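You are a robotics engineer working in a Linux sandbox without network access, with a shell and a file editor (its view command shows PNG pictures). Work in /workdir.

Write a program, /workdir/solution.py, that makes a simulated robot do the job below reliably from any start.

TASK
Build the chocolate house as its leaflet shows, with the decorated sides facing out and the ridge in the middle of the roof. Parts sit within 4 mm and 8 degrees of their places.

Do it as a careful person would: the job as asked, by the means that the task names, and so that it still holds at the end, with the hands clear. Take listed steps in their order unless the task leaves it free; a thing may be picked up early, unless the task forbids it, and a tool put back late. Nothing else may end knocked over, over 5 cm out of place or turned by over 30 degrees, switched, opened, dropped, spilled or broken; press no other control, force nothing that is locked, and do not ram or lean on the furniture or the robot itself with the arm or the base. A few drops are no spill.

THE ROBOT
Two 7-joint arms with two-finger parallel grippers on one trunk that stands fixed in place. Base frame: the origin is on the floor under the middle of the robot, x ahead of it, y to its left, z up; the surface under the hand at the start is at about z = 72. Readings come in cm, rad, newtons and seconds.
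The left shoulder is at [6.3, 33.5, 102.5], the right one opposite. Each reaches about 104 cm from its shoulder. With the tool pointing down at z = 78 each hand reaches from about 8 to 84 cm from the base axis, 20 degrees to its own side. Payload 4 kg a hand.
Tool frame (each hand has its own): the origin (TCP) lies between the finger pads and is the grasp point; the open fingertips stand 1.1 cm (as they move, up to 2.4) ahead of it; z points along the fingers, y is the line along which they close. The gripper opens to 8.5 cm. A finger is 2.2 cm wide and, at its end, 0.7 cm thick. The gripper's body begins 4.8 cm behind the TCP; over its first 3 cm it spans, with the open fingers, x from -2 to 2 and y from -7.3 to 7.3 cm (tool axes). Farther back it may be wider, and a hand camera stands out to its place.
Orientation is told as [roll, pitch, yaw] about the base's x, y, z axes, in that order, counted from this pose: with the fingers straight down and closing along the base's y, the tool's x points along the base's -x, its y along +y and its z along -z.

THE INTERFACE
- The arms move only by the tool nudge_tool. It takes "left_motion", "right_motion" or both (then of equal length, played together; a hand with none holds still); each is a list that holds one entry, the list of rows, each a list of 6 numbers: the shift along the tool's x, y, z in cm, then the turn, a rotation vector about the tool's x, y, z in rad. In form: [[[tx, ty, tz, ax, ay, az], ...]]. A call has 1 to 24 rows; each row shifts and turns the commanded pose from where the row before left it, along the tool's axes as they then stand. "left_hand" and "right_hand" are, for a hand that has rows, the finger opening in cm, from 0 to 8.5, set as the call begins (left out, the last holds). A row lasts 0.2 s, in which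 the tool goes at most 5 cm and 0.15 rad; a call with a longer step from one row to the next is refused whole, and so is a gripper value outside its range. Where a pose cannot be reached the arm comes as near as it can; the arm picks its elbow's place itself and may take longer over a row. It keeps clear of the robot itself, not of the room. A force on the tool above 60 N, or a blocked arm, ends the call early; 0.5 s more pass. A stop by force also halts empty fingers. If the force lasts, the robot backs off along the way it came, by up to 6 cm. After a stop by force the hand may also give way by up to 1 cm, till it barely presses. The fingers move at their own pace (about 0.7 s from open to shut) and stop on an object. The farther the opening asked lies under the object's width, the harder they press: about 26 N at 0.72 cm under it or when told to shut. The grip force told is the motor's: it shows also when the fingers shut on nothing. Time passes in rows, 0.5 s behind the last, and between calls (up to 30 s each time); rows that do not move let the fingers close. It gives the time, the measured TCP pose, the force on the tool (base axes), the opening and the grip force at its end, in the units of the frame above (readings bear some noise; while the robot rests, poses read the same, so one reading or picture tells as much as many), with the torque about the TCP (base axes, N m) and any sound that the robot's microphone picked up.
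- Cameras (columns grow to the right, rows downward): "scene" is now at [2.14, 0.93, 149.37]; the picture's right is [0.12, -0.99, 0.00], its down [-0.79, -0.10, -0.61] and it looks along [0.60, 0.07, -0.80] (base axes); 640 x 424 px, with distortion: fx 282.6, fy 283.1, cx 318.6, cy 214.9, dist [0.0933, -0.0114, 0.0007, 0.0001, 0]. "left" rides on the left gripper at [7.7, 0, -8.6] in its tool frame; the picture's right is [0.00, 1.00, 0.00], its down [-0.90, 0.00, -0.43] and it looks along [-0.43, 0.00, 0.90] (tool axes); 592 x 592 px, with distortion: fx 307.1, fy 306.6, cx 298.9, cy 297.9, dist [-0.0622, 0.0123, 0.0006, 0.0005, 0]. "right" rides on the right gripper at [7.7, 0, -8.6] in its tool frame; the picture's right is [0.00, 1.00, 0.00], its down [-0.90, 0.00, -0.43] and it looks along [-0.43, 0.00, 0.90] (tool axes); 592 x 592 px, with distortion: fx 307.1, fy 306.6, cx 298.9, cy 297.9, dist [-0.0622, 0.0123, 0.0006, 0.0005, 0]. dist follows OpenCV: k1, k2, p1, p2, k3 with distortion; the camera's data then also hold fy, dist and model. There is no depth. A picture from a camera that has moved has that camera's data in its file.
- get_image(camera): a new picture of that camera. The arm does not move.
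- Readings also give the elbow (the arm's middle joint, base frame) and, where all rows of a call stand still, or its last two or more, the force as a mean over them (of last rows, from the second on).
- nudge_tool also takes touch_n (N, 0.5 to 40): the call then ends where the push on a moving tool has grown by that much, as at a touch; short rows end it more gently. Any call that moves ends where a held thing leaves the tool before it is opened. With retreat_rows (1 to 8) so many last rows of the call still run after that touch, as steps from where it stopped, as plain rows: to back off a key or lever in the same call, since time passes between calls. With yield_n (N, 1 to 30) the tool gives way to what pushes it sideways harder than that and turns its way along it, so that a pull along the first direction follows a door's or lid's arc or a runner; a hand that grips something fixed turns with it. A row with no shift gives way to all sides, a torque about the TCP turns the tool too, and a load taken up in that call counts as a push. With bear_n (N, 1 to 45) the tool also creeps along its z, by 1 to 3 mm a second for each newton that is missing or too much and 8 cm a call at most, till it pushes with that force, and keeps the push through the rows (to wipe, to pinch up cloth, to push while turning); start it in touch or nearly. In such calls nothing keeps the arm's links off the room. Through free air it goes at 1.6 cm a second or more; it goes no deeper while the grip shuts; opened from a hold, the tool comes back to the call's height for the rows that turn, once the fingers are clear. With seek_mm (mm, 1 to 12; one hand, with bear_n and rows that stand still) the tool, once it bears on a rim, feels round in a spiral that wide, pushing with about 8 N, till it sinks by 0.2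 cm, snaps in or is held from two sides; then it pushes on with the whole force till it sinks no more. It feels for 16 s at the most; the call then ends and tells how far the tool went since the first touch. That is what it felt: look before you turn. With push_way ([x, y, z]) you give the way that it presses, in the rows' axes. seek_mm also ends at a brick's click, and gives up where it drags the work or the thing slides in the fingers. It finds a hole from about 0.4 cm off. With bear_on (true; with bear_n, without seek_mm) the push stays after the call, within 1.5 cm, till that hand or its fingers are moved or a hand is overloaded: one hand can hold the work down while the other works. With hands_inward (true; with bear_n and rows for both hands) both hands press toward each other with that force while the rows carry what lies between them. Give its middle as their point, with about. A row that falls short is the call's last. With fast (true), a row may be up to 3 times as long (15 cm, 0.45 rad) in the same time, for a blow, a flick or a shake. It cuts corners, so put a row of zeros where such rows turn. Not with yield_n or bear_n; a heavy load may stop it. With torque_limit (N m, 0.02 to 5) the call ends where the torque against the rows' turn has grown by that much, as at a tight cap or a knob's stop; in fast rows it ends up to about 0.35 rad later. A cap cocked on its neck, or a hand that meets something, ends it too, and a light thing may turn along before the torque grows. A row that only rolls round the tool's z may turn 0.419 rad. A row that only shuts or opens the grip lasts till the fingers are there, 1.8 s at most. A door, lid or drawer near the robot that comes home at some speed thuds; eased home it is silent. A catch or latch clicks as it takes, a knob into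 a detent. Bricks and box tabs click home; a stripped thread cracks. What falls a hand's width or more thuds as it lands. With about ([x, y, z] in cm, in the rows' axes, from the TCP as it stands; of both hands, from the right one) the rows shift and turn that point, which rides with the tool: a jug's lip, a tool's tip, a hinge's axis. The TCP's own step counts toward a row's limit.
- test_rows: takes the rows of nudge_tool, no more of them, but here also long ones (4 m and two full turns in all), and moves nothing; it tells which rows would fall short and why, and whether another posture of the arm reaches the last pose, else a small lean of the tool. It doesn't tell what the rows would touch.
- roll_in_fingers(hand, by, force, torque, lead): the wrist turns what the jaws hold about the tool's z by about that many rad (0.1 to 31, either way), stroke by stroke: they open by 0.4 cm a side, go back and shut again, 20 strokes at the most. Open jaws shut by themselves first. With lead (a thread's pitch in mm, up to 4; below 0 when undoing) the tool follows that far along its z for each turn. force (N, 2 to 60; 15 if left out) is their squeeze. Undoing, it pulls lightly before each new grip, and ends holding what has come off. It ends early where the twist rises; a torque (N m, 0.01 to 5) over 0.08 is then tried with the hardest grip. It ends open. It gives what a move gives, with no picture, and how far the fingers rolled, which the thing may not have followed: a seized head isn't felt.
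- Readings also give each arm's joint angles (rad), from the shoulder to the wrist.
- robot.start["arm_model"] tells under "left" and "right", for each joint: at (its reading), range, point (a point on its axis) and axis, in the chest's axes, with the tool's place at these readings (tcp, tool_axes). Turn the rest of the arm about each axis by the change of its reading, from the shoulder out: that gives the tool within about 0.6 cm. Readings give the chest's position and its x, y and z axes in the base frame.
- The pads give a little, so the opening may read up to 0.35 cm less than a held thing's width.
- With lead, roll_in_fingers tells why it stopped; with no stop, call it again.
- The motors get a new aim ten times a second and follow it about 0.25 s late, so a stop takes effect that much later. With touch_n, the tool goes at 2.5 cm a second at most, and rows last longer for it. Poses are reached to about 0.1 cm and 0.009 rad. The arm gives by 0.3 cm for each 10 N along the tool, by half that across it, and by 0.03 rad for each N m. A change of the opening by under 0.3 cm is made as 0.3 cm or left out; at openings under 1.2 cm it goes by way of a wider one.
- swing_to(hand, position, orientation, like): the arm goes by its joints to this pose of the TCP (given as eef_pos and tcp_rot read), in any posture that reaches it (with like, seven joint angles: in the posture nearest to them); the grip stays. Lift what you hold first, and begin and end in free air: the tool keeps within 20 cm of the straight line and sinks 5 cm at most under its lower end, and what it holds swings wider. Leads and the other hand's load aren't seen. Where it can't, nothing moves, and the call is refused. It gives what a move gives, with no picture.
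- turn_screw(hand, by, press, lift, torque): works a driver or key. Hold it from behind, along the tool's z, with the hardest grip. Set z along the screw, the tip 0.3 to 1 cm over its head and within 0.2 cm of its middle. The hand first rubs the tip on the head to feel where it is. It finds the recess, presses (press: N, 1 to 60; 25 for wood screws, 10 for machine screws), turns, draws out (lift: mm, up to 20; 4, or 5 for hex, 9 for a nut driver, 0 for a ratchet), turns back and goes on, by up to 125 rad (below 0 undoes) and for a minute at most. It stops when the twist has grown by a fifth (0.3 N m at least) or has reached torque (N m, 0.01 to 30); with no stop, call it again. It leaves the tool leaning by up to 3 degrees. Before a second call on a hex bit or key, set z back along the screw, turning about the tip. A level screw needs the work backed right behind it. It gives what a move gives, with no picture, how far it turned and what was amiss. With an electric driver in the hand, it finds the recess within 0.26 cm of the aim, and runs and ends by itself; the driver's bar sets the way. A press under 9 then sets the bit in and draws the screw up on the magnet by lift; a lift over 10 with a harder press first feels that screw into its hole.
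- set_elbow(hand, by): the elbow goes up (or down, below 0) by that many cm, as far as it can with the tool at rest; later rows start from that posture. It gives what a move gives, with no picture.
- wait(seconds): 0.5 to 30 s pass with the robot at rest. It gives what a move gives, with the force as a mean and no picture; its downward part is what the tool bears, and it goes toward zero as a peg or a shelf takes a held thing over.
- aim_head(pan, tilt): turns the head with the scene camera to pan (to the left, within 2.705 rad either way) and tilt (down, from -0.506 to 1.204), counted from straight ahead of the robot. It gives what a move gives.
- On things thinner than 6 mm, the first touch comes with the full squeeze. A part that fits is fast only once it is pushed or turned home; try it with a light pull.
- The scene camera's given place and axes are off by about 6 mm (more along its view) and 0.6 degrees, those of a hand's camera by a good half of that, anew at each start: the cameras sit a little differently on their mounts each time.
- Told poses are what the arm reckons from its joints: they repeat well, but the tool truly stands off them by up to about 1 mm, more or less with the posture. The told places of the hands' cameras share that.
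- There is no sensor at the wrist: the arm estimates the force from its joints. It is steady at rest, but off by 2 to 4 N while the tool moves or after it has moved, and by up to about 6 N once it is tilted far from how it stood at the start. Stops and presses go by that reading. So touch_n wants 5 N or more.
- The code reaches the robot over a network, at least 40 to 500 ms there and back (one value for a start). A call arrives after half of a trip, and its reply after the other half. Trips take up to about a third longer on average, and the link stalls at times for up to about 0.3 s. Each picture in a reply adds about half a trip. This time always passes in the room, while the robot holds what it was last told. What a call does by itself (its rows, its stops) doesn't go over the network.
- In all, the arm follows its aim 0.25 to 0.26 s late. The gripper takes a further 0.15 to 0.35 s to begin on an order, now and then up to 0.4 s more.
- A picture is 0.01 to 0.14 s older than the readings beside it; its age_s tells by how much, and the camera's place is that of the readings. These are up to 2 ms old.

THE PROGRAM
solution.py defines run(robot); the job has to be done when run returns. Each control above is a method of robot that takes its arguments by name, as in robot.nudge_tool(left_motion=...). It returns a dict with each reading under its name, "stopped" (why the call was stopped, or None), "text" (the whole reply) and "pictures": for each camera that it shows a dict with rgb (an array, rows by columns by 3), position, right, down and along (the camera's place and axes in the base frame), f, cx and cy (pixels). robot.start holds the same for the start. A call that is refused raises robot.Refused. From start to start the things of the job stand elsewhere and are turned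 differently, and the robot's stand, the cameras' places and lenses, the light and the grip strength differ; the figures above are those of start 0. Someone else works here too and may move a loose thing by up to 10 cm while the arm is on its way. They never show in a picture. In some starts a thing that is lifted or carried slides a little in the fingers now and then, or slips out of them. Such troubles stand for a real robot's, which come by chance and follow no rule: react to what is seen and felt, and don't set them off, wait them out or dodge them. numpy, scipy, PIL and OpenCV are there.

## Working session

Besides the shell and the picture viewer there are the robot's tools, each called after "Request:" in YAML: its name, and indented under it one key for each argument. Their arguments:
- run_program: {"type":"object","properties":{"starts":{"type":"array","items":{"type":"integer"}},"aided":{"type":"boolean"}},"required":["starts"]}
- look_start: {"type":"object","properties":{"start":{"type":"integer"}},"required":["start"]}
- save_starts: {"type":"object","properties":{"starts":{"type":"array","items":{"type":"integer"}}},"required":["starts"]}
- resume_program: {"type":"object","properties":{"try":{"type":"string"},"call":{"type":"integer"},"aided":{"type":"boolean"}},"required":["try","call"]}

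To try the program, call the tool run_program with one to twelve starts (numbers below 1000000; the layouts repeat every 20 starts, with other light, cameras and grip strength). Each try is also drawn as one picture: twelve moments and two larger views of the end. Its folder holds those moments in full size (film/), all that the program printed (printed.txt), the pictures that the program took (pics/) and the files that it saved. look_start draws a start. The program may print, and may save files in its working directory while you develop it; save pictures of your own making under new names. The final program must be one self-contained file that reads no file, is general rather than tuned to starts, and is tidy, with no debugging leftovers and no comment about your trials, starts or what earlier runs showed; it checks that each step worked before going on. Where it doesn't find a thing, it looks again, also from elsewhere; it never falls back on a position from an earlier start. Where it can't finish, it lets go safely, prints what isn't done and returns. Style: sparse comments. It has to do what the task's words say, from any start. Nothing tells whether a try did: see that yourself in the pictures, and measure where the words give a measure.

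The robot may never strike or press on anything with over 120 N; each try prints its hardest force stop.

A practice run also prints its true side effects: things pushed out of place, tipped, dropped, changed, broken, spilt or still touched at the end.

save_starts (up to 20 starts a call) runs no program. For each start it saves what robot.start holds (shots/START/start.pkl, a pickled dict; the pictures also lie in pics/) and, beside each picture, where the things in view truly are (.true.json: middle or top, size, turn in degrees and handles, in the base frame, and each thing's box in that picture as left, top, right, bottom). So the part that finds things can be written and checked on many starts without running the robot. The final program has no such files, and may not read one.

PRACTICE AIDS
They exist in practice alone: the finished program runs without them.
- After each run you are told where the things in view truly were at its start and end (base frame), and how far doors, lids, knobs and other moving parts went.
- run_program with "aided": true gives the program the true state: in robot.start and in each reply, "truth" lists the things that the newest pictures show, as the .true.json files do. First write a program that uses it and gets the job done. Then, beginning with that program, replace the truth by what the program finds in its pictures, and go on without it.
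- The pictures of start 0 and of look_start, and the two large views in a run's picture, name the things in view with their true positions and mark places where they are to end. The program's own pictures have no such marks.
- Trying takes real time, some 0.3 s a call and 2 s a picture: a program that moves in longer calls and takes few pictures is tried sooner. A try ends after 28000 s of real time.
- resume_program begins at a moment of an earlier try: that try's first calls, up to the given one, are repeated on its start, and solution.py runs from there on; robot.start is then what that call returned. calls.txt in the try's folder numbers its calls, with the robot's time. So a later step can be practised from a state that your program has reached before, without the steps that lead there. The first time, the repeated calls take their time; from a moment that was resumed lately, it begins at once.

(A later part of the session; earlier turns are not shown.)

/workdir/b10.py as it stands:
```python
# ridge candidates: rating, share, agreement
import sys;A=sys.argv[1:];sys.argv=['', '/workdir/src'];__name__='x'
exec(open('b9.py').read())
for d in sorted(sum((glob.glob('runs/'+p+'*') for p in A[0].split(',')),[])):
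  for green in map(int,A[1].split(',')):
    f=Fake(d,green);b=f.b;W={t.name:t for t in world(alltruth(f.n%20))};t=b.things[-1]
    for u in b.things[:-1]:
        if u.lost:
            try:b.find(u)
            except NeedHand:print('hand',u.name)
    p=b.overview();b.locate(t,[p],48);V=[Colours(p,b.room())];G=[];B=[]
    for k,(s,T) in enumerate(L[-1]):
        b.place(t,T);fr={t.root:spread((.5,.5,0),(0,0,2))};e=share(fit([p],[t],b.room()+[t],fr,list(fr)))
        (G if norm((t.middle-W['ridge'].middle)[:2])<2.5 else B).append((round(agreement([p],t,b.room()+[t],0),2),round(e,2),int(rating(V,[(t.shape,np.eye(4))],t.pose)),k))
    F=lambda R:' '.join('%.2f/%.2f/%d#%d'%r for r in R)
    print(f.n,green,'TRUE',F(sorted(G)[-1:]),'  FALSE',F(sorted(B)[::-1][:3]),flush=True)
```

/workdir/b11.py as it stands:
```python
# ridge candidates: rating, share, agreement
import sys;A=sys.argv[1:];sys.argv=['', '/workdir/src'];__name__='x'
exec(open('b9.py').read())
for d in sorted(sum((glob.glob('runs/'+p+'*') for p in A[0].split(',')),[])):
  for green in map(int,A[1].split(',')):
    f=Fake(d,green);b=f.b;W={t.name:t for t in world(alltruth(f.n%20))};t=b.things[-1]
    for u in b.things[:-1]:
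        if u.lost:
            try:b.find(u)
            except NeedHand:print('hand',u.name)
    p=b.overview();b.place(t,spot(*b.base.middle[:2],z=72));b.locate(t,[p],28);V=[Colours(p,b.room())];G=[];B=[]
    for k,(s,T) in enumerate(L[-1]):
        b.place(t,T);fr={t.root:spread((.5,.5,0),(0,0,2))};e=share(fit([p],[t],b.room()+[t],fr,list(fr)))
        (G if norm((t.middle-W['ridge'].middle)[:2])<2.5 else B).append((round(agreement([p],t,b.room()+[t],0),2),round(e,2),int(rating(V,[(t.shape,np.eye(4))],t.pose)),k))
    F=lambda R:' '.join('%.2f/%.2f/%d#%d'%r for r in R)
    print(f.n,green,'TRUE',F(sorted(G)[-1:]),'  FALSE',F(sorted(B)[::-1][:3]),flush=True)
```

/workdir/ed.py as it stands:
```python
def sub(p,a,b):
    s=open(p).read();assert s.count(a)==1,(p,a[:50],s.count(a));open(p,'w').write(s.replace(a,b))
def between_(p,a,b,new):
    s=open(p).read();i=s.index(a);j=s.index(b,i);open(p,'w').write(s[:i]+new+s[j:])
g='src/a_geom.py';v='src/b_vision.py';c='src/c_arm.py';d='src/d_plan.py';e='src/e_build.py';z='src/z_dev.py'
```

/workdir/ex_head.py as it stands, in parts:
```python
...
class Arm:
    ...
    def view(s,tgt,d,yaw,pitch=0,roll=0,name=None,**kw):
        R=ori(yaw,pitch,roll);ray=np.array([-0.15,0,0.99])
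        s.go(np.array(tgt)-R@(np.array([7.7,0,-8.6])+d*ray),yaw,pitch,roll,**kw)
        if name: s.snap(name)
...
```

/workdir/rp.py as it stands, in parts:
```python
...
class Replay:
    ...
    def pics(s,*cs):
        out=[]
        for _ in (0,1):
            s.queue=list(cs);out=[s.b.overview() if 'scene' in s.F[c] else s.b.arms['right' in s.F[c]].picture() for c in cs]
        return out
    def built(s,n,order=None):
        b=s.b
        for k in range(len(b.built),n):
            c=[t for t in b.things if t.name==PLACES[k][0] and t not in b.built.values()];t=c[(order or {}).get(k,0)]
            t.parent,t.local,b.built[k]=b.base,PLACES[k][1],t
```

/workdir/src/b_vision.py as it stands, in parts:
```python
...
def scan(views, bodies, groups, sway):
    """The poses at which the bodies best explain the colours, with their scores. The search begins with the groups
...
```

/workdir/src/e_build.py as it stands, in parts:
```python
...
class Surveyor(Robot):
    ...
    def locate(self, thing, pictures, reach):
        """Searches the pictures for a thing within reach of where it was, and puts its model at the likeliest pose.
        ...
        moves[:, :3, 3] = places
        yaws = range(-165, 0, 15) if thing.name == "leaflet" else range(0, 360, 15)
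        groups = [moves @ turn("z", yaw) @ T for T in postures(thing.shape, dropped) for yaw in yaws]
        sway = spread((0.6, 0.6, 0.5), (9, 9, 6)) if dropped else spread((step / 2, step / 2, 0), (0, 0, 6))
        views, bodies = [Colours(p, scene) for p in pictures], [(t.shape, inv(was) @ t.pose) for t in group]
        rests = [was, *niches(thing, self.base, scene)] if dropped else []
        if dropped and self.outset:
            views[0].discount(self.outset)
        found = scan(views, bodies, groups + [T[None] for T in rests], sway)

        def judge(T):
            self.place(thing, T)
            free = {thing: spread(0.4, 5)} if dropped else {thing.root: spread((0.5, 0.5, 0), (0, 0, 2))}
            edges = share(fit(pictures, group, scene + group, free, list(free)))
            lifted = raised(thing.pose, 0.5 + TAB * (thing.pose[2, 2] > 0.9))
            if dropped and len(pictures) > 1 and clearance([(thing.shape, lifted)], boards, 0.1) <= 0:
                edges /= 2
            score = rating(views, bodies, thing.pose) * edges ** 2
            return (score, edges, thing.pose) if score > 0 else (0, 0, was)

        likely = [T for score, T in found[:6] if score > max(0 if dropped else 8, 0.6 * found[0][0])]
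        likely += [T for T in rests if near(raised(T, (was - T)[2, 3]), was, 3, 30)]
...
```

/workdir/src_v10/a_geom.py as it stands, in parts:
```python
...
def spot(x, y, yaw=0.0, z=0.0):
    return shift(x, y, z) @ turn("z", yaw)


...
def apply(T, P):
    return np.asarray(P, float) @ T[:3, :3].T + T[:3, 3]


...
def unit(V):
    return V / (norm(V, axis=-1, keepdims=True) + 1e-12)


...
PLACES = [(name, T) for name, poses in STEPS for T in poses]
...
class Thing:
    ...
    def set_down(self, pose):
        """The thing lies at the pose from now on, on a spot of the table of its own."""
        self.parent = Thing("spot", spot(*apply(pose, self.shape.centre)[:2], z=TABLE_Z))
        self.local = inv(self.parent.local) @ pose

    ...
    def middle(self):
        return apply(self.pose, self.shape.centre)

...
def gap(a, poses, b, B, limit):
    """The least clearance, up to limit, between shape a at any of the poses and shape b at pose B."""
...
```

Request:
run_program:
  starts: [0,1,2,3,5,6,7,8,10,11,17,18]
  aided: true

```text
start 0: the program ran to its end; ended at 204 s after 94 calls; force stops 0; side effects: none; picture: runs/047_start0/film.png
truly, at the start (base frame, cm): chocolate house base middle [65.6, 6.2, 72.8], turned -98.0 degrees; chocolate gable middle [73.9, -19.5, 78.0], turned -97.0 degrees; chocolate gable middle [66.9, -18.6, 78.0], turned -97.0 degrees; chocolate wall middle [59.9, -17.8, 75.6], turned -97.0 degrees; chocolate wall middle [53.0, -17.0, 75.6], turned -97.0 degrees; chocolate door middle [61.0, 29.1, 75.3], turned -67.0 degrees; chocolate tree middle [54.6, 26.0, 76.4], turned -67.0 degrees; chocolate tree middle [48.2, 31.6, 76.4], turned -67.0 degrees; chocolate fence middle [57.9, 36.5, 74.7], turned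 -67.0 degrees; chocolate fence middle [53.1, 34.4, 74.7], turned -67.0 degrees; chocolate roof slab middle [70.8, 38.5, 76.2], turned -67.0 degrees; chocolate roof slab middle [64.8, 36.0, 76.2], turned -67.0 degrees; chocolate ridge middle [47.8, 6.3, 74.2], turned 14.0 degrees; roof holder middle [60.4, 34.1, 72.8], turned -67.0 degrees; wall holder middle [63.4, -18.2, 72.8], turned -97.0 degrees; chocolate house leaflet middle [90.8, 30.4, 85.3], turned -93.0 degrees
truly, at the end (base frame, cm): chocolate house base middle [65.6, 6.2, 72.8], turned -98.0 degrees; chocolate gable middle [73.9, -19.5, 78.0], turned -97.0 degrees; chocolate gable middle [66.9, -18.6, 78.0], turned -97.0 degrees; chocolate wall middle [59.9, -17.8, 75.6], turned -97.0 degrees; chocolate wall middle [53.0, -17.0, 75.6], turned -97.0 degrees; chocolate door middle [61.0, 29.1, 75.3], turned -67.0 degrees; chocolate tree middle [51.7, -4.0, 73.5], turned 48.0 degrees; chocolate tree middle [46.6, -6.9, 73.5], turned -2.0 degrees; chocolate fence middle [53.2, 26.3, 73.9], turned -52.0 degrees; chocolate fence middle [46.9, 6.3, 72.3], turned -69.0 degrees; chocolate roof slab middle [70.7, 38.5, 76.2], turned -67.0 degrees; chocolate roof slab middle [64.8, 36.0, 76.2], turned -67.0 degrees; chocolate ridge middle [49.9, 13.0, 74.2], turned 14.0 degrees; roof holder middle [60.4, 34.1, 72.8], turned -67.0 degrees; chocolate house leaflet middle [90.8, 30.4, 85.3], turned -93.0 degrees
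the ridge is not where it was; tree h 4 [-1 -1]; tree h 6 [  1 -10] [ -4 -13]; fence h 7 [-3  5]; the fence slipped out of the fingers;

start 1: the program ran to its end; ended at 180 s after 79 calls; force stops 0; side effects: house tree is still touched; picture: runs/047_start1/film.png
truly, at the start (base frame, cm): chocolate house base middle [49.7, 3.3, 72.8], turned -96.0 degrees; chocolate gable middle [59.3, -20.2, 78.0], turned -90.0 degrees; chocolate gable middle [52.3, -20.2, 78.0], turned -90.0 degrees; chocolate wall middle [45.3, -20.1, 75.6], turned -90.0 degrees; chocolate wall middle [38.3, -20.1, 75.6], turned -90.0 degrees; chocolate door middle [42.1, 24.8, 75.3], turned -104.0 degrees; chocolate tree middle [35.1, 26.2, 76.4], turned -104.0 degrees; chocolate tree middle [33.5, 34.6, 76.4], turned -104.0 degrees; chocolate fence middle [44.1, 32.5, 74.7], turned -104.0 degrees; chocolate fence middle [39.1, 33.8, 74.7], turned -104.0 degrees; chocolate roof slab middle [55.6, 26.3, 76.2], turned -104.0 degrees; chocolate roof slab middle [49.3, 27.9, 76.2], turned -104.0 degrees; chocolate ridge middle [32.5, 4.2, 74.2], turned 4.0 degrees; wall holder middle [48.8, -20.2, 72.8], turned -90.0 degrees; roof holder middle [44.7, 29.1, 72.8], turned -104.0 degrees; chocolate house leaflet middle [77.9, 23.7, 85.3], turned -99.0 degrees
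truly, at the end (base frame, cm): chocolate house base middle [49.7, 3.3, 72.8], turned -96.0 degrees; chocolate gable middle [59.3, -20.2, 78.0], turned -90.0 degrees; chocolate gable middle [52.3, -20.2, 78.0], turned -90.0 degrees; chocolate wall middle [45.3, -20.1, 75.6], turned -90.0 degrees; chocolate wall middle [38.3, -20.1, 75.6], turned -90.0 degrees; chocolate door middle [42.1, 24.8, 75.3], turned -104.0 degrees; chocolate tree middle [34.9, 12.4, 75.7], turned -108.0 degrees; chocolate tree middle [33.9, -12.2, 73.5], turned 56.0 degrees; chocolate fence middle [44.1, 32.5, 74.7], turned -104.0 degrees; chocolate fence middle [39.1, 33.8, 74.7], turned -104.0 degrees; chocolate roof slab middle [55.6, 26.3, 76.2], turned -104.0 degrees; chocolate roof slab middle [49.3, 27.9, 76.2], turned -104.0 degrees; chocolate ridge middle [29.0, -16.5, 73.5], turned 178.0 degrees; roof holder middle [44.7, 29.1, 72.8], turned -104.0 degrees; wall holder middle [48.8, -20.2, 72.8], turned -90.0 degrees; chocolate house leaflet middle [77.9, 23.7, 85.3], turned -99.0 degrees
ridge h 8 [-5  2]; tree h 5 [-1 -4]; the left arm met something;

start 2: the program ran to its end; ended at 248 s after 111 calls; force stops 0; side effects: none; picture: runs/047_start2/film.png
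truly, at the start (base frame, cm): chocolate house base middle [49.0, 3.7, 72.8], turned 108.0 degrees; chocolate gable middle [58.7, -22.2, 78.0], turned -92.0 degrees; chocolate gable middle [51.7, -22.0, 78.0], turned -92.0 degrees; chocolate wall middle [44.7, -21.8, 75.6], turned -92.0 degrees; chocolate wall middle [37.7, -21.6, 75.6], turned -92.0 degrees; chocolate door middle [43.6, 24.1, 75.3], turned -92.0 degrees; chocolate tree middle [36.5, 24.0, 76.4], turned -92.0 degrees; chocolate tree middle [33.0, 31.8, 76.4], turned -92.0 degrees; chocolate fence middle [43.9, 32.1, 74.7], turned -92.0 degrees; chocolate fence middle [38.7, 32.3, 74.7], turned -92.0 degrees; chocolate roof slab middle [56.4, 28.6, 76.2], turned -92.0 degrees; chocolate roof slab middle [49.9, 28.8, 76.2], turned -92.0 degrees; chocolate ridge middle [30.8, -14.6, 74.2], turned 176.0 degrees; wall holder middle [48.2, -21.9, 72.8], turned -92.0 degrees; chocolate house leaflet middle [74.3, 30.3, 85.3], turned -92.0 degrees; roof holder middle [45.2, 28.9, 72.8], turned -92.0 degrees
truly, at the end (base frame, cm): chocolate house base middle [49.0, 3.7, 72.8], turned 108.0 degrees; chocolate gable middle [58.7, -22.2, 78.0], turned -92.0 degrees; chocolate gable middle [51.7, -22.0, 78.0], turned -92.0 degrees; chocolate wall middle [44.7, -21.8, 75.6], turned -92.0 degrees; chocolate wall middle [37.7, -21.6, 75.6], turned -92.0 degrees; chocolate door middle [43.6, 24.1, 75.3], turned -92.0 degrees; chocolate tree middle [37.7, 0.7, 73.5], turned 159.0 degrees; chocolate tree middle [41.6, -12.5, 73.5], turned -62.0 degrees; chocolate fence middle [37.5, -11.3, 72.3], turned 39.0 degrees; chocolate fence middle [29.1, 8.4, 72.3], turned -17.0 degrees; chocolate roof slab middle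 [56.4, 28.6, 76.2], turned -92.0 degrees; chocolate roof slab middle [49.9, 28.8, 76.2], turned -92.0 degrees; chocolate ridge middle [31.6, -12.1, 73.5], turned -2.0 degrees; wide stock bag middle [42.0, 61.0, 76.0], turned 86.0 degrees; roof holder middle [45.2, 28.9, 72.8], turned -92.0 degrees; wall holder middle [48.2, -21.9, 72.8], turned -92.0 degrees
ridge h 5 [-4  7]; tree h 4 [ 6 -4]; tree h 6 [-1 -3]; fence h 14 [  2 -10]; fence h 14 [-7 -3];

start 3: the program ran to its end; ended at 281 s after 113 calls; force stops 0; side effects: none; picture: runs/047_start3/film.png
truly, at the start (base frame, cm): chocolate house base middle [48.9, -4.9, 72.8], turned -90.0 degrees; chocolate gable middle [62.0, -36.4, 78.0], turned -102.0 degrees; chocolate gable middle [55.1, -35.0, 78.0], turned -102.0 degrees; chocolate wall middle [48.3, -33.5, 75.6], turned -102.0 degrees; chocolate wall middle [41.4, -32.1, 75.6], turned -102.0 degrees; chocolate door middle [41.8, 12.9, 75.3], turned -99.0 degrees; chocolate tree middle [34.7, 13.6, 76.4], turned -99.0 degrees; chocolate tree middle [32.2, 21.7, 76.4], turned -99.0 degrees; chocolate fence middle [43.0, 20.8, 74.7], turned -99.0 degrees; chocolate fence middle [37.8, 21.6, 74.7], turned -99.0 degrees; chocolate roof slab middle [55.0, 15.8, 76.2], turned -99.0 degrees; chocolate roof slab middle [48.6, 16.7, 76.2], turned -99.0 degrees; chocolate ridge middle [32.8, -7.6, 74.2], turned -151.0 degrees; wall holder middle [51.7, -34.3, 72.8], turned -102.0 degrees; roof holder middle [43.9, 17.4, 72.8], turned -99.0 degrees; chocolate house leaflet middle [72.3, 19.1, 85.3], turned -87.0 degrees
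truly, at the end (base frame, cm): chocolate house base middle [48.9, -4.9, 72.8], turned -90.0 degrees; chocolate gable middle [62.0, -36.4, 78.0], turned -102.0 degrees; chocolate gable middle [55.1, -35.0, 78.0], turned -102.0 degrees; chocolate wall middle [48.3, -33.5, 75.6], turned -102.0 degrees; chocolate wall middle [41.4, -32.1, 75.6], turned -102.0 degrees; chocolate door middle [41.8, 12.9, 75.3], turned -99.0 degrees; chocolate tree middle [33.1, -11.4, 73.5], turned 56.0 degrees; chocolate tree middle [36.9, -18.7, 73.5], turned 28.0 degrees; chocolate fence middle [37.6, 4.7, 75.1], turned 157.0 degrees; chocolate fence middle [36.0, 7.0, 73.9], turned -99.0 degrees; chocolate roof slab middle [55.0, 15.8, 76.2], turned -99.0 degrees; chocolate roof slab middle [48.6, 16.7, 76.2], turned -99.0 degrees; chocolate ridge middle [35.1, -24.3, 74.9], turned -150.0 degrees; wide stock bag middle [42.0, 51.0, 76.0], turned 86.0 degrees; wall holder middle [51.7, -34.3, 72.8], turned -102.0 degrees; green tea sachet middle [40.6, 66.9, 72.3], turned 111.0 degrees
ridge h 7 [-1  3]; tree h 4 [ 1 -2]; tree h 6 [-3 -6]; fence h 15 [ 2 15]; fence h 15 [0 4];

start 5: the program ran to its end; ended at 221 s after 107 calls; force stops 0; side effects: house ridge on the floor; picture: runs/047_start5/film.png
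truly, at the start (base frame, cm): chocolate house base middle [58.9, 0.9, 72.8], turned -87.0 degrees; chocolate gable middle [66.2, -20.6, 78.0], turned -83.0 degrees; chocolate gable middle [59.2, -21.4, 78.0], turned -83.0 degrees; chocolate wall middle [52.3, -22.3, 75.6], turned -83.0 degrees; chocolate wall middle [45.3, -23.1, 75.6], turned -83.0 degrees; chocolate door middle [56.3, 23.1, 75.3], turned -70.0 degrees; chocolate tree middle [49.8, 20.3, 76.4], turned -70.0 degrees; chocolate tree middle [43.7, 26.3, 76.4], turned -70.0 degrees; chocolate fence middle [53.6, 30.7, 74.7], turned -70.0 degrees; chocolate fence middle [48.7, 28.9, 74.7], turned -70.0 degrees; chocolate roof slab middle [66.6, 32.0, 76.2], turned -70.0 degrees; chocolate roof slab middle [60.5, 29.8, 76.2], turned -70.0 degrees; chocolate ridge middle [43.7, 5.5, 74.2], turned 15.0 degrees; roof holder middle [56.0, 28.1, 72.8], turned -70.0 degrees; wall holder middle [55.8, -21.8, 72.8], turned -83.0 degrees; wide stock bag middle [52.0, 61.0, 76.0], turned 86.0 degrees
truly, at the end (base frame, cm): chocolate house base middle [58.9, 0.9, 72.8], turned -87.0 degrees; chocolate gable middle [66.2, -20.6, 78.0], turned -83.0 degrees; chocolate gable middle [59.2, -21.4, 78.0], turned -83.0 degrees; chocolate wall middle [52.3, -22.3, 75.6], turned -83.0 degrees; chocolate wall middle [45.7, -23.2, 75.6], turned -83.0 degrees; chocolate door middle [56.3, 23.1, 75.3], turned -70.0 degrees; chocolate tree middle [39.7, -4.5, 73.5], turned -16.0 degrees; chocolate tree middle [45.8, -12.7, 73.5], turned 32.0 degrees; chocolate fence middle [48.1, -8.1, 73.9], turned 115.0 degrees; chocolate fence middle [40.8, 22.2, 73.9], turned 108.0 degrees; chocolate roof slab middle [66.6, 32.0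, 76.2], turned -70.0 degrees; chocolate roof slab middle [60.5, 29.8, 76.2], turned -70.0 degrees; chocolate ridge middle [22.5, -36.3, 2.2], turned 168.0 degrees; wide stock bag middle [52.0, 61.0, 76.0], turned 86.0 degrees; roof holder middle [56.0, 28.1, 72.8], turned -70.0 degrees
ridge h 13 [-22 -15]; tree h 4 [ 1 -2]; tree h 6 [-5 -5]; fence h 4 [ 3 -4]; fence h 10 [-4 13];

start 6: the program ran to its end; ended at 304 s after 114 calls; force stops 0; side effects: house tree on the floor; picture: runs/047_start6/film.png
truly, at the start (base frame, cm): chocolate house base middle [57.4, 2.6, 72.8], turned -100.0 degrees; chocolate gable middle [65.9, -22.3, 78.0], turned -90.0 degrees; chocolate gable middle [58.9, -22.3, 78.0], turned -90.0 degrees; chocolate wall middle [51.9, -22.2, 75.6], turned -90.0 degrees; chocolate wall middle [44.9, -22.2, 75.6], turned -90.0 degrees; chocolate door middle [48.0, 21.3, 75.3], turned -89.0 degrees; chocolate tree middle [40.9, 20.8, 76.4], turned -89.0 degrees; chocolate tree middle [37.1, 28.4, 76.4], turned -89.0 degrees; chocolate fence middle [47.8, 29.3, 74.7], turned -89.0 degrees; chocolate fence middle [42.6, 29.2, 74.7], turned -89.0 degrees; chocolate roof slab middle [60.6, 26.4, 76.2], turned -89.0 degrees; chocolate roof slab middle [54.1, 26.2, 76.2], turned -89.0 degrees; chocolate ridge middle [39.8, -1.2, 74.2], turned 176.0 degrees; roof holder middle [49.3, 26.1, 72.8], turned -89.0 degrees; chocolate house leaflet middle [81.1, 26.8, 85.3], turned -93.0 degrees; wall holder middle [55.4, -22.3, 72.8], turned -90.0 degrees
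truly, at the end (base frame, cm): chocolate house base middle [57.4, 2.6, 72.8], turned -100.0 degrees; chocolate gable middle [65.9, -22.3, 78.0], turned -90.0 degrees; chocolate gable middle [58.9, -22.3, 78.0], turned -90.0 degrees; chocolate wall middle [51.9, -22.2, 75.6], turned -90.0 degrees; chocolate wall middle [44.9, -22.2, 75.6], turned -90.0 degrees; chocolate door middle [48.0, 21.3, 75.3], turned -89.0 degrees; chocolate tree middle [50.1, -9.1, 1.5], turned 164.0 degrees; chocolate tree middle [33.7, 1.9, 73.5], turned -122.0 degrees; chocolate fence middle [38.8, -9.0, 73.5], turned 21.0 degrees; chocolate fence middle [40.3, 14.4, 73.9], turned -90.0 degrees; chocolate roof slab middle [60.5, 26.4, 76.2], turned -89.0 degrees; chocolate roof slab middle [54.0, 26.2, 76.2], turned -89.0 degrees; chocolate ridge middle [40.1, -13.7, 74.2], turned 168.0 degrees; wide stock bag middle [47.0, 61.0, 76.0], turned 86.0 degrees; roof holder middle [49.3, 26.1, 72.8], turned -89.0 degrees; green tea sachet middle [45.6, 76.9, 72.3], turned 111.0 degrees
ridge h 5 [-1  6]; tree h 5 [10  0]; tree h 9 [-7 -1]; fence h 10 [-2 -7]; fence h 12 [0 4];

start 7: the program ran to its end; ended at 251 s after 114 calls; force stops 0; side effects: none; picture: runs/047_start7/film.png
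truly, at the start (base frame, cm): chocolate house base middle [50.7, -5.8, 72.8], turned -93.0 degrees; chocolate gable middle [60.2, -37.5, 78.0], turned -109.0 degrees; chocolate gable middle [53.5, -35.3, 78.0], turned -109.0 degrees; chocolate wall middle [46.9, -33.1, 75.6], turned -109.0 degrees; chocolate wall middle [40.2, -30.9, 75.6], turned -109.0 degrees; chocolate door middle [46.1, 13.1, 75.3], turned -84.0 degrees; chocolate tree middle [39.1, 12.0, 76.4], turned -84.0 degrees; chocolate tree middle [34.7, 19.3, 76.4], turned -84.0 degrees; chocolate fence middle [45.3, 21.1, 74.7], turned -84.0 degrees; chocolate fence middle [40.2, 20.6, 74.7], turned -84.0 degrees; chocolate roof slab middle [58.2, 19.2, 76.2], turned -84.0 degrees; chocolate roof slab middle [51.8, 18.5, 76.2], turned -84.0 degrees; chocolate ridge middle [33.4, -14.0, 74.2], turned -16.0 degrees; roof holder middle [47.0, 18.1, 72.8], turned -84.0 degrees; wall holder middle [50.2, -34.2, 72.8], turned -109.0 degrees; chocolate house leaflet middle [78.5, 16.8, 85.3], turned -96.0 degrees
truly, at the end (base frame, cm): chocolate house base middle [50.7, -5.8, 72.8], turned -93.0 degrees; chocolate gable middle [60.2, -37.5, 78.0], turned -109.0 degrees; chocolate gable middle [53.5, -35.3, 78.0], turned -109.0 degrees; chocolate wall middle [46.9, -33.1, 75.6], turned -109.0 degrees; chocolate wall middle [40.2, -30.9, 75.6], turned -109.0 degrees; chocolate door middle [46.1, 13.1, 75.3], turned -84.0 degrees; chocolate tree middle [29.6, -23.9, 73.5], turned -101.0 degrees; chocolate tree middle [32.0, -7.2, 73.5], turned 6.0 degrees; chocolate fence middle [31.0, 2.3, 72.3], turned 98.0 degrees; chocolate fence middle [35.6, 6.2, 73.9], turned -82.0 degrees; chocolate roof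 slab middle [58.2, 19.2, 76.2], turned -84.0 degrees; chocolate roof slab middle [51.7, 18.5, 76.2], turned -84.0 degrees; chocolate ridge middle [36.3, -23.0, 74.2], turned -27.0 degrees; wide stock bag middle [42.0, 51.0, 76.0], turned 86.0 degrees; wall holder middle [50.2, -34.2, 72.8], turned -109.0 degrees; green tea sachet middle [40.6, 66.9, 72.3], turned 111.0 degrees
ridge h 11 [1 5]; tree h 4 [-6 -6]; tree h 6 [-4 -1]; fence h 14 [-5 13]; fence h 7 [0 4];

start 8: the program ran to its end; ended at 285 s after 113 calls; force stops 0; side effects: none; picture: runs/047_start8/film.png
truly, at the start (base frame, cm): chocolate house base middle [58.3, -4.3, 72.8], turned -90.0 degrees; chocolate gable middle [68.3, -30.6, 78.0], turned -99.0 degrees; chocolate gable middle [61.4, -29.5, 78.0], turned -99.0 degrees; chocolate wall middle [54.5, -28.5, 75.6], turned -99.0 degrees; chocolate wall middle [47.6, -27.5, 75.6], turned -99.0 degrees; chocolate door middle [52.7, 20.4, 75.3], turned -84.0 degrees; chocolate tree middle [45.7, 19.3, 76.4], turned -84.0 degrees; chocolate tree middle [41.2, 26.6, 76.4], turned -84.0 degrees; chocolate fence middle [51.9, 28.4, 74.7], turned -84.0 degrees; chocolate fence middle [46.7, 27.9, 74.7], turned -84.0 degrees; chocolate roof slab middle [64.8, 26.5, 76.2], turned -84.0 degrees; chocolate roof slab middle [58.3, 25.9, 76.2], turned -84.0 degrees; chocolate ridge middle [40.9, 8.3, 74.2], turned -168.0 degrees; roof holder middle [53.6, 25.4, 72.8], turned -84.0 degrees; wall holder middle [57.9, -29.0, 72.8], turned -99.0 degrees; chocolate house leaflet middle [84.9, 25.4, 85.3], turned -93.0 degrees
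truly, at the end (base frame, cm): 
ridge h 8 [-2 -1]; tree h 4 [-1 -1]; tree h 8 [-5 19]; fence h 7; fence h 12;

start 10: the program ran to its end; ended at 237 s after 109 calls; force stops 0; side effects: none; picture: runs/047_start10/film.png
truly, at the start (base frame, cm): chocolate house base middle [58.9, 9.2, 72.8], turned -105.0 degrees; chocolate gable middle [63.9, -15.0, 78.0], turned -96.0 degrees; chocolate gable middle [57.0, -14.2, 78.0], turned -96.0 degrees; chocolate wall middle [50.0, -13.5, 75.6], turned -96.0 degrees; chocolate wall middle [43.0, -12.7, 75.6], turned -96.0 degrees; chocolate door middle [54.7, 27.5, 75.3], turned -89.0 degrees; chocolate tree middle [47.6, 27.0, 76.4], turned -89.0 degrees; chocolate tree middle [43.7, 34.6, 76.4], turned -89.0 degrees; chocolate fence middle [54.5, 35.5, 74.7], turned -89.0 degrees; chocolate fence middle [49.3, 35.4, 74.7], turned -89.0 degrees; chocolate roof slab middle [67.2, 32.6, 76.2], turned -89.0 degrees; chocolate roof slab middle [60.7, 32.5, 76.2], turned -89.0 degrees; chocolate ridge middle [41.6, 14.5, 74.2], turned -16.0 degrees; wall holder middle [53.5, -13.9, 72.8], turned -96.0 degrees; roof holder middle [56.0, 32.4, 72.8], turned -89.0 degrees
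truly, at the end (base frame, cm): chocolate house base middle [58.9, 9.2, 72.8], turned -105.0 degrees; chocolate gable middle [63.9, -15.0, 78.0], turned -96.0 degrees; chocolate gable middle [57.0, -14.3, 78.0], turned -96.0 degrees; chocolate wall middle [50.4, -13.6, 75.6], turned -96.0 degrees; chocolate wall middle [43.0, -12.9, 75.6], turned -96.0 degrees; chocolate door middle [54.7, 27.5, 75.3], turned -89.0 degrees; chocolate tree middle [47.4, 9.8, 73.5], turned -176.0 degrees; chocolate tree middle [44.3, 6.6, 73.5], turned 153.0 degrees; chocolate fence middle [47.8, 22.1, 73.2], turned -99.0 degrees; chocolate fence middle [51.6, 19.5, 73.2], turned 75.0 degrees; chocolate roof slab middle [67.3, 32.6, 76.2], turned -89.0 degrees; chocolate roof slab middle [60.8, 32.5, 76.2], turned -89.0 degrees; chocolate ridge middle [47.5, -10.2, 75.1], turned -156.0 degrees; wide stock bag middle [52.0, 66.0, 76.0], turned 86.0 degrees; roof holder middle [56.0, 32.4, 72.8], turned -89.0 degrees
ridge h 9 [3 3]; tree h 4 [ 0 10]; tree h 4 [0 4]; fence h 8 [ 7 15]; fence h 7 [3 5];

start 11: the program ran to its end; ended at 246 s after 113 calls; force stops 0; side effects: house fence on the floor; picture: runs/047_start11/film.png
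truly, at the start (base frame, cm): chocolate house base middle [46.9, 7.8, 72.8], turned -102.0 degrees; chocolate gable middle [51.8, -18.2, 78.0], turned -87.0 degrees; chocolate gable middle [44.8, -18.6, 78.0], turned -87.0 degrees; chocolate wall middle [37.8, -18.9, 75.6], turned -87.0 degrees; chocolate wall middle [30.8, -19.2, 75.6], turned -87.0 degrees; chocolate door middle [41.8, 28.6, 75.3], turned -85.0 degrees; chocolate tree middle [34.8, 27.6, 76.4], turned -85.0 degrees; chocolate tree middle [30.5, 35.0, 76.4], turned -85.0 degrees; chocolate fence middle [41.2, 36.6, 74.7], turned -85.0 degrees; chocolate fence middle [36.0, 36.2, 74.7], turned -85.0 degrees; chocolate roof slab middle [54.0, 34.4, 76.2], turned -85.0 degrees; chocolate roof slab middle [47.6, 33.9, 76.2], turned -85.0 degrees; chocolate ridge middle [27.0, 13.9, 74.2], turned -172.0 degrees; roof holder middle [42.8, 33.5, 72.8], turned -85.0 degrees; chocolate house leaflet middle [72.7, 31.2, 85.3], turned -81.0 degrees; wall holder middle [41.3, -18.7, 72.8], turned -87.0 degrees
truly, at the end (base frame, cm): chocolate house base middle [46.9, 7.8, 72.8], turned -102.0 degrees; chocolate gable middle [51.8, -18.2, 78.0], turned -87.0 degrees; chocolate gable middle [44.8, -18.6, 78.0], turned -87.0 degrees; chocolate wall middle [37.8, -18.9, 75.6], turned -87.0 degrees; chocolate wall middle [30.4, -19.3, 75.6], turned -87.0 degrees; chocolate door middle [41.8, 28.6, 75.3], turned -85.0 degrees; chocolate tree middle [36.6, -8.9, 73.5], turned 176.0 degrees; chocolate tree middle [31.9, 3.4, 73.5], turned 30.0 degrees; chocolate fence middle [30.8, 21.0, 73.9], turned -86.0 degrees; chocolate roof slab middle [54.0, 34.4, 76.2], turned -85.0 degrees; chocolate roof slab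 middle [47.6, 33.9, 76.2], turned -85.0 degrees; chocolate ridge middle [28.7, -9.7, 76.8], turned -168.0 degrees; wide stock bag middle [37.0, 66.0, 76.0], turned 86.0 degrees; roof holder middle [42.8, 33.5, 72.8], turned -85.0 degrees; wall holder middle [41.3, -18.7, 72.8], turned -87.0 degrees
ridge h 8 [-2  4]; tree h 4 [ 6 -5]; tree h 6 [ 1 -4]; fence h 12 [-34  42]; fence h 4 [0 5];

start 17: the program ran to its end; ended at 253 s after 111 calls; force stops 0; side effects: none; picture: runs/047_start17/film.png
truly, at the start (base frame, cm): chocolate house base middle [50.7, -2.8, 72.8], turned -99.0 degrees; chocolate gable middle [63.1, -29.3, 78.0], turned -98.0 degrees; chocolate gable middle [56.1, -28.3, 78.0], turned -98.0 degrees; chocolate wall middle [49.2, -27.3, 75.6], turned -98.0 degrees; chocolate wall middle [42.3, -26.3, 75.6], turned -98.0 degrees; chocolate door middle [42.5, 20.5, 75.3], turned -109.0 degrees; chocolate tree middle [35.7, 22.4, 76.4], turned -109.0 degrees; chocolate tree middle [34.7, 30.9, 76.4], turned -109.0 degrees; chocolate fence middle [45.1, 28.1, 74.7], turned -109.0 degrees; chocolate fence middle [40.2, 29.8, 74.7], turned -109.0 degrees; chocolate roof slab middle [56.0, 20.9, 76.2], turned -109.0 degrees; chocolate roof slab middle [49.9, 23.0, 76.2], turned -109.0 degrees; chocolate ridge middle [34.1, 0.4, 74.2], turned 3.0 degrees; roof holder middle [45.4, 24.6, 72.8], turned -109.0 degrees; wall holder middle [52.7, -27.8, 72.8], turned -98.0 degrees; chocolate house leaflet middle [76.4, 21.9, 85.3], turned -81.0 degrees
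truly, at the end (base frame, cm): chocolate house base middle [50.7, -2.8, 72.8], turned -99.0 degrees; chocolate gable middle [63.1, -29.3, 78.0], turned -98.0 degrees; chocolate gable middle [56.1, -28.3, 78.0], turned -98.0 degrees; chocolate wall middle [49.2, -27.3, 75.6], turned -98.0 degrees; chocolate wall middle [42.3, -26.3, 75.6], turned -98.0 degrees; chocolate door middle [42.5, 20.5, 75.3], turned -109.0 degrees; chocolate tree middle [29.4, 7.5, 73.5], turned -155.0 degrees; chocolate tree middle [36.8, -17.0, 73.5], turned 180.0 degrees; chocolate fence middle [39.3, 9.8, 73.9], turned 61.0 degrees; chocolate fence middle [35.2, 12.1, 73.9], turned -101.0 degrees; chocolate roof slab middle [56.0, 20.9, 76.2], turned -109.0 degrees; chocolate roof slab middle [49.9, 23.0, 76.2], turned -109.0 degrees; chocolate ridge middle [30.5, -21.8, 73.5], turned 177.0 degrees; wide stock bag middle [42.0, 56.0, 76.0], turned 86.0 degrees; roof holder middle [45.4, 24.6, 72.8], turned -109.0 degrees; green tea sachet middle [40.6, 71.9, 72.3], turned 111.0 degrees
ridge h 10 [-4  3]; tree h 4 [ 2 -2]; tree h 6 [-5 10]; fence h 12 [ 5 18]; fence h 4 [0 7];

start 18: the program ran to its end; ended at 255 s after 114 calls; force stops 0; side effects: none; picture: runs/047_start18/film.png
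truly, at the start (base frame, cm): chocolate house base middle [48.8, 0.1, 72.8], turned -77.0 degrees; chocolate gable middle [59.6, -29.3, 78.0], turned -95.0 degrees; chocolate gable middle [52.6, -28.7, 78.0], turned -95.0 degrees; chocolate wall middle [45.6, -28.1, 75.6], turned -95.0 degrees; chocolate wall middle [38.7, -27.5, 75.6], turned -95.0 degrees; chocolate door middle [43.0, 20.1, 75.3], turned -95.0 degrees; chocolate tree middle [35.8, 20.4, 76.4], turned -95.0 degrees; chocolate tree middle [32.9, 28.4, 76.4], turned -95.0 degrees; chocolate fence middle [43.7, 28.1, 74.7], turned -95.0 degrees; chocolate fence middle [38.5, 28.5, 74.7], turned -95.0 degrees; chocolate roof slab middle [56.0, 23.7, 76.2], turned -95.0 degrees; chocolate roof slab middle [49.5, 24.3, 76.2], turned -95.0 degrees; chocolate ridge middle [32.0, -4.8, 74.2], turned -1.0 degrees; wall holder middle [49.1, -28.4, 72.8], turned -95.0 degrees; roof holder middle [44.8, 24.7, 72.8], turned -95.0 degrees; chocolate house leaflet middle [77.8, 21.5, 85.3], turned -82.0 degrees
truly, at the end (base frame, cm): chocolate house base middle [48.8, 0.1, 72.8], turned -77.0 degrees; chocolate gable middle [59.6, -29.3, 78.0], turned -95.0 degrees; chocolate gable middle [52.6, -28.7, 78.0], turned -95.0 degrees; chocolate wall middle [45.6, -28.1, 75.6], turned -95.0 degrees; chocolate wall middle [38.7, -27.5, 75.6], turned -95.0 degrees; chocolate door middle [42.9, 20.1, 75.3], turned -95.0 degrees; chocolate tree middle [35.7, 10.1, 73.5], turned 153.0 degrees; chocolate tree middle [38.8, -9.8, 73.5], turned -136.0 degrees; chocolate fence middle [35.9, -1.7, 73.9], turned -95.0 degrees; chocolate fence middle [34.7, 14.4, 72.3], turned -136.0 degrees; chocolate roof slab middle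 [56.0, 23.7, 76.2], turned -95.0 degrees; chocolate roof slab middle [49.5, 24.3, 76.2], turned -95.0 degrees; chocolate ridge middle [35.7, -17.2, 74.9], turned -5.0 degrees; wide stock bag middle [42.0, 56.0, 76.0], turned 86.0 degrees; wall holder middle [49.1, -28.4, 72.8], turned -95.0 degrees; roof holder middle [44.8, 24.7, 72.8], turned -95.0 degrees
ridge h 9 [0 5]; tree h 4 [3 2]; tree h 7 [ 1 10]; fence h 6 [0 3]; fence h 4 [-1  6];
```

View /workdir/runs/047_start8/film.png

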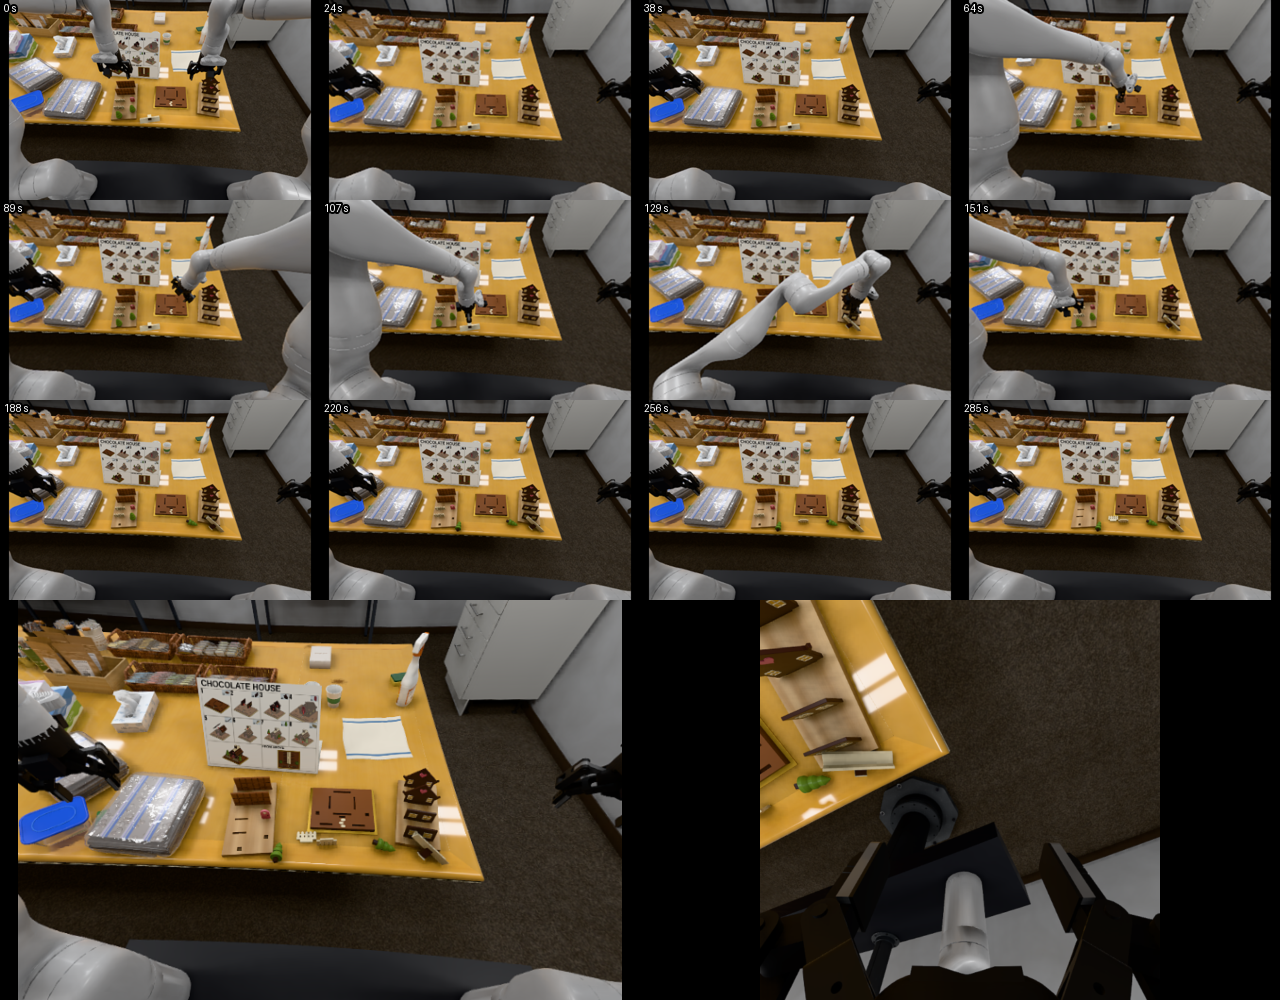

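```bash
cd /workdir; cp final_v10.py solution.py; sed -n '66,113p' runs/047_start8/calls.txt | tr '\n' ';'
```

```text
66 176.7 s nudge_tool;67 182.3 s nudge_tool;68 187.4 s nudge_tool;69 187.8 s get_image;70 188.7 s get_image;71 192.7 s nudge_tool;72 193.1 s get_image;73 195.3 s nudge_tool;74 199.4 s nudge_tool;75 199.8 s get_image;76 202.7 s nudge_tool;77 204.2 s nudge_tool;78 205.8 s nudge_tool;79 209.0 s nudge_tool;80 211.3 s nudge_tool;81 212.5 s nudge_tool;82 218.9 s nudge_tool;83 220.0 s nudge_tool;84 220.4 s get_image;85 221.9 s get_image;86 226.1 s nudge_tool;87 226.5 s get_image;88 229.8 s nudge_tool;89 234.1 s nudge_tool;90 234.5 s get_image;91 237.4 s nudge_tool;92 239.1 s nudge_tool;93 241.6 s nudge_tool;94 244.1 s nudge_tool;95 247.2 s nudge_tool;96 248.4 s nudge_tool;97 254.1 s nudge_tool;98 255.8 s nudge_tool;99 256.1 s get_image;100 257.0 s get_image;101 260.2 s nudge_tool;102 260.5 s get_image;103 263.9 s nudge_tool;104 267.8 s nudge_tool;105 268.1 s get_image;106 270.7 s nudge_tool;107 272.2 s nudge_tool;108 273.9 s nudge_tool;109 275.8 s nudge_tool;110 278.1 s nudge_tool;111 279.3 s nudge_tool;112 284.4 s nudge_tool;113 284.8 s get_image;
```

```bash
cd /workdir; cat > g64.py <<'EOF'
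from rp import *
R=Replay('045_start1463');b=R.b;print('edge',b.edge);R.built(11)
f=[t for t in b.things if t.name=='fence' and t not in b.built.values()][0];tw=b.built[10]
if tw.middle[1]<-5: tw.local=PLACES[11][1]
print(tw.middle)
for cs in ((441,444,446,449),(467,470,472,474),(491,494,496,498),(524,527,529,531),(580,583,585,587),(631,634,636,639)):
    P=R.pics(*cs);f.lost=True;f.set_down(spot(38,-5,90,75))
    e=b.locate(f,P[:1],22);s='%d %.2f %s'%(cs[0],e,f.middle)
    for k in (2,3,4):
        if e<.4:f.set_down(spot(38,-5,90,75))
        e=b.locate(f,P[1:k],5 if e>.5 else 16);s+=' | %.2f %s'%(e,f.middle)
    print(s,'gap',round(gap(f.shape,f.pose,tw.shape,tw.pose,1),2),flush=True)
EOF
OMP_NUM_THREADS=1 python3 g64.py
```

```text
edge 25.888696925485576
[41.98  0.21 74.7 ]
441 0.86 [41.36  0.67 76.96] | 0.55 [41.16  0.45 76.84] | 0.17 [48.66 17.15 72.31] | 0.30 [52.75 -0.64 76.36] gap 1
467 0.84 [41.73  0.2  75.18] | 0.83 [41.89  0.12 74.96] | 0.84 [41.95  0.1  74.59] | 0.76 [41.98  0.1  74.61] gap -0.3
491 0.89 [41.71  0.31 75.33] | 0.80 [41.88  0.15 74.99] | 0.78 [42.02  0.11 74.64] | 0.80 [42.    0.13 74.62] gap -0.28
524 0.83 [41.16  0.66 77.18] | 0.83 [41.84  0.16 75.18] | 0.76 [42.08  0.21 74.36] | 0.64 [42.03  0.2  74.63] gap -0.29
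580 0.84 [41.34  0.27 75.87] | 0.84 [41.87  0.12 75.01] | 0.69 [42.03  0.08 74.51] | 0.80 [42.    0.08 74.52] gap -0.26
631 0.81 [41.42  0.7  76.6 ] | 0.82 [41.83  0.14 75.09] | 0.17 [44.22 -5.37 72.05] | 0.00 [38.  -5.  76.1] gap 1
```

```bash
cd /workdir; cat > e1.py <<'EOF'
from ed import *
sub(e,'''        found = scan(views, bodies, groups + [T[None] for T in rests], sway)

        def judge(T):''','''
        def doubles(T):
            """Whether the pose only covers a like part that is known to be there."""
            return any(norm([np.cross(unit(t.middle - view.eye), apply(T, t.shape.centre) - t.middle) for view in views]) < 0.9
                       for t in scene if t.name == thing.name)

        def judge(T):''')
sub(e,"if score > 0 else (0, 0, was)\n\n","if score > 0 and not doubles(thing.pose) else (0, 0, was)\n\n        found = [f for f in scan(views, bodies, groups + [T[None] for T in rests], sway) if not doubles(f[1])]\n")
EOF
python3 e1.py; OMP_NUM_THREADS=1 python3 g64.py; head -n 2 b[1-8].py b10.py b11.py drops*.py | cut -c1-160
```

```text
edge 25.888696925485576
[41.98  0.21 74.7 ]
441 0.00 [38.  -5.  76.1] | 0.56 [ 45.92 -16.26  73.62] | 0.17 [48.66 17.15 72.31] | 0.30 [52.75 -0.64 76.36] gap 1
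467 0.74 [41.71 -2.27 75.62] | 0.67 [41.94 -2.28 75.12] | 0.43 [46.94 -7.93 75.52] | 0.54 [48.01 -8.35 75.39] gap 1
491 0.00 [38.  -5.  76.1] | 0.51 [ 46.08 -16.8   72.86] | 0.18 [48.65 17.18 72.58] | 0.45 [48.97 -9.99 75.48] gap 1
524 0.00 [38.  -5.  76.1] | 0.57 [ 45.57 -15.83  73.97] | 0.28 [ 46.5  -16.82  72.39] | 0.32 [ 46.21 -17.89  72.42] gap 1
580 0.35 [30.02  9.41 73.03] | 0.50 [ 45.71 -17.56  73.04] | 0.22 [52.14 -0.4  76.45] | 0.45 [48.68 -8.81 76.08] gap 1
631 0.00 [38.  -5.  76.1] | 0.31 [34.98  2.28 73.25] | 0.27 [ 46.39 -16.99  72.11] | 0.00 [38.  -5.  76.1] gap 1
==> b1.py <==
# benchmark of check_hold on logged pictures
from dv import *

==> b2.py <==
# check_seated on logged pictures (old logs: the fit right after DONE's measure)
from dv import *

==> b3.py <==
# locate benchmark on recorded searches for fallen parts
from dv import *

==> b4.py <==
# can the fallen parts be picked up and brought to a seat?
from dv import *

==> b5.py <==
# calibration fits under made-up mount errors
from dv import *

==> b6.py <==
from dv import *
import sys,re

==> b7.py <==
from dv import *
import sys,re

==> b8.py <==
from dv import *
import sys

==> b10.py <==
# ridge candidates: rating, share, agreement
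import sys;A=sys.argv[1:];sys.argv=['', '/workdir/src'];__name__='x'

==> b11.py <==
# ridge candidates: rating, share, agreement
import sys;A=sys.argv[1:];sys.argv=['', '/workdir/src'];__name__='x'

==> drops.py <==
# offline: let held parts fall on my own model of the scene, keep where they come to rest
from dv import *

==> drops2.py <==
from drops import *
def job(name):
```

```bash
cd /workdir; cat b3.py; cat b6.py | head -30; tail -3 b6.txt
```

```text
# locate benchmark on recorded searches for fallen parts
from dv import *
import re,sys
def job(name):
    r=Run(name);L=open(r.dir+'/log.txt').read().split('\n');out=[];on=0
    for l in L:
        if 'MOUNT' in l: on=1
        if on and 'LOCATE#' in l:
            n=int(re.search(r'#(\d+)',l).group(1));k=r.get(n);b,t=k['b'],k['thing']
            if t.name not in PINCHES or not t.lost: continue
            was=[x for x in r.truth[k['pictures'][-1].idx] if x['name'].endswith(t.name) and not any(norm(o.middle-x['centre'])<.6 for o in b.room())]
            t0=time.time();e=b.locate(t,k['pictures'],min(k['reach'],22))
            s='%s#%d %s n%d%s e%.2f '%(name[-2:],n,t.name,len(k['pictures']),'H'*(k['pictures'][0].rgb.shape[0]<500),e)
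            if was: x=was[0];s+='off %s yaw %d/%.0f tilt %d/%.0f'%(t.middle-x['centre'],x['yaw'],np.degrees(np.arctan2(t.pose[1,0],t.pose[0,0])),x['tilt'],np.degrees(np.arccos(np.clip(t.pose[2,2],-1,1))))
            else: s+='unseen %s'%t.middle
            out.append(s+' %.0fs'%(time.time()-t0))
    return out
if __name__=='__main__':
    from multiprocessing import Pool
    with Pool(2) as p:
        for o in p.imap(job,sys.argv[1:]): print('\n'.join(o))
from dv import *
import sys,re
for d in sys.argv[1:]:
    name=os.path.basename(d);log=open(d+'/log.txt').read().split('\n')
    todo=[]
    for i,l in enumerate(log):
        m=re.search(r'LOCATE#(\d+) \S+ (.*?) ([01]\.\d\d) \[(.*?)\]',l)
        if m and any('MOUNT right' in x for x in log[:i]):
            f=next((re.search(r'FOUND .*?\[(.*?)\]',x) for x in log[i:] if 'FOUND '+m.group(2) in x),None)
            todo.append((int(m.group(1)),float(m.group(3)),np.array(m.group(4).split(),float),f and np.array(f.group(1).split(),float)))
    if not todo: continue
    r=Run(name);n0=min(n for n,(t,_) in r.snaps.items() if t=='choose');b0=r.get(n0)['b']
    call=r.get(n0)['call'];calls=[int(l.split()[0]) for l in open(d+'/calls.txt') if 'get_image' in l]
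    i0=max(i for i,(c,f) in enumerate(zip(calls,r.files)) if c<=call and 'scene' in f)+1
    p0=r.pic(i0);p0.mount=b0.head;p0.bodies=b0.arms[0].both();out=Colours(p0,b0.room())
    for n,e0,old,true in todo:
        k=r.get(n);p=k['pictures'][0]
        if p.rgb.shape[0]==592 or k['reach']!=22: continue
        b=k['b'];b.outset=out;was=k['thing'].middle;e=b.locate(k['thing'],k['pictures'],22)
        true=was if true is None else true
        same=(norm(Colours(p,b.room()).tones-out.tones,axis=-1)<1)[out.bare].mean()
        print(name[-2:],n,k['thing'].name,'old %.2f %.1f new %.2f %.1f'%(e0,norm((old-true)[:2]),e,norm((k['thing'].middle-true)[:2])),'cam %.2f %.2f same %.2f'%(*apart(p.told,p0.told),same),flush=True)
71 331 door old 0.75 0.2 new 0.75 0.2 cam 0.00 0.00 same 0.99
72 118 wall old 0.81 0.6 new 0.81 0.6 cam 0.00 0.00 same 0.99
71 579 ridge old 0.75 3.0 new 0.93 0.1 cam 0.00 0.00 same 0.99
```

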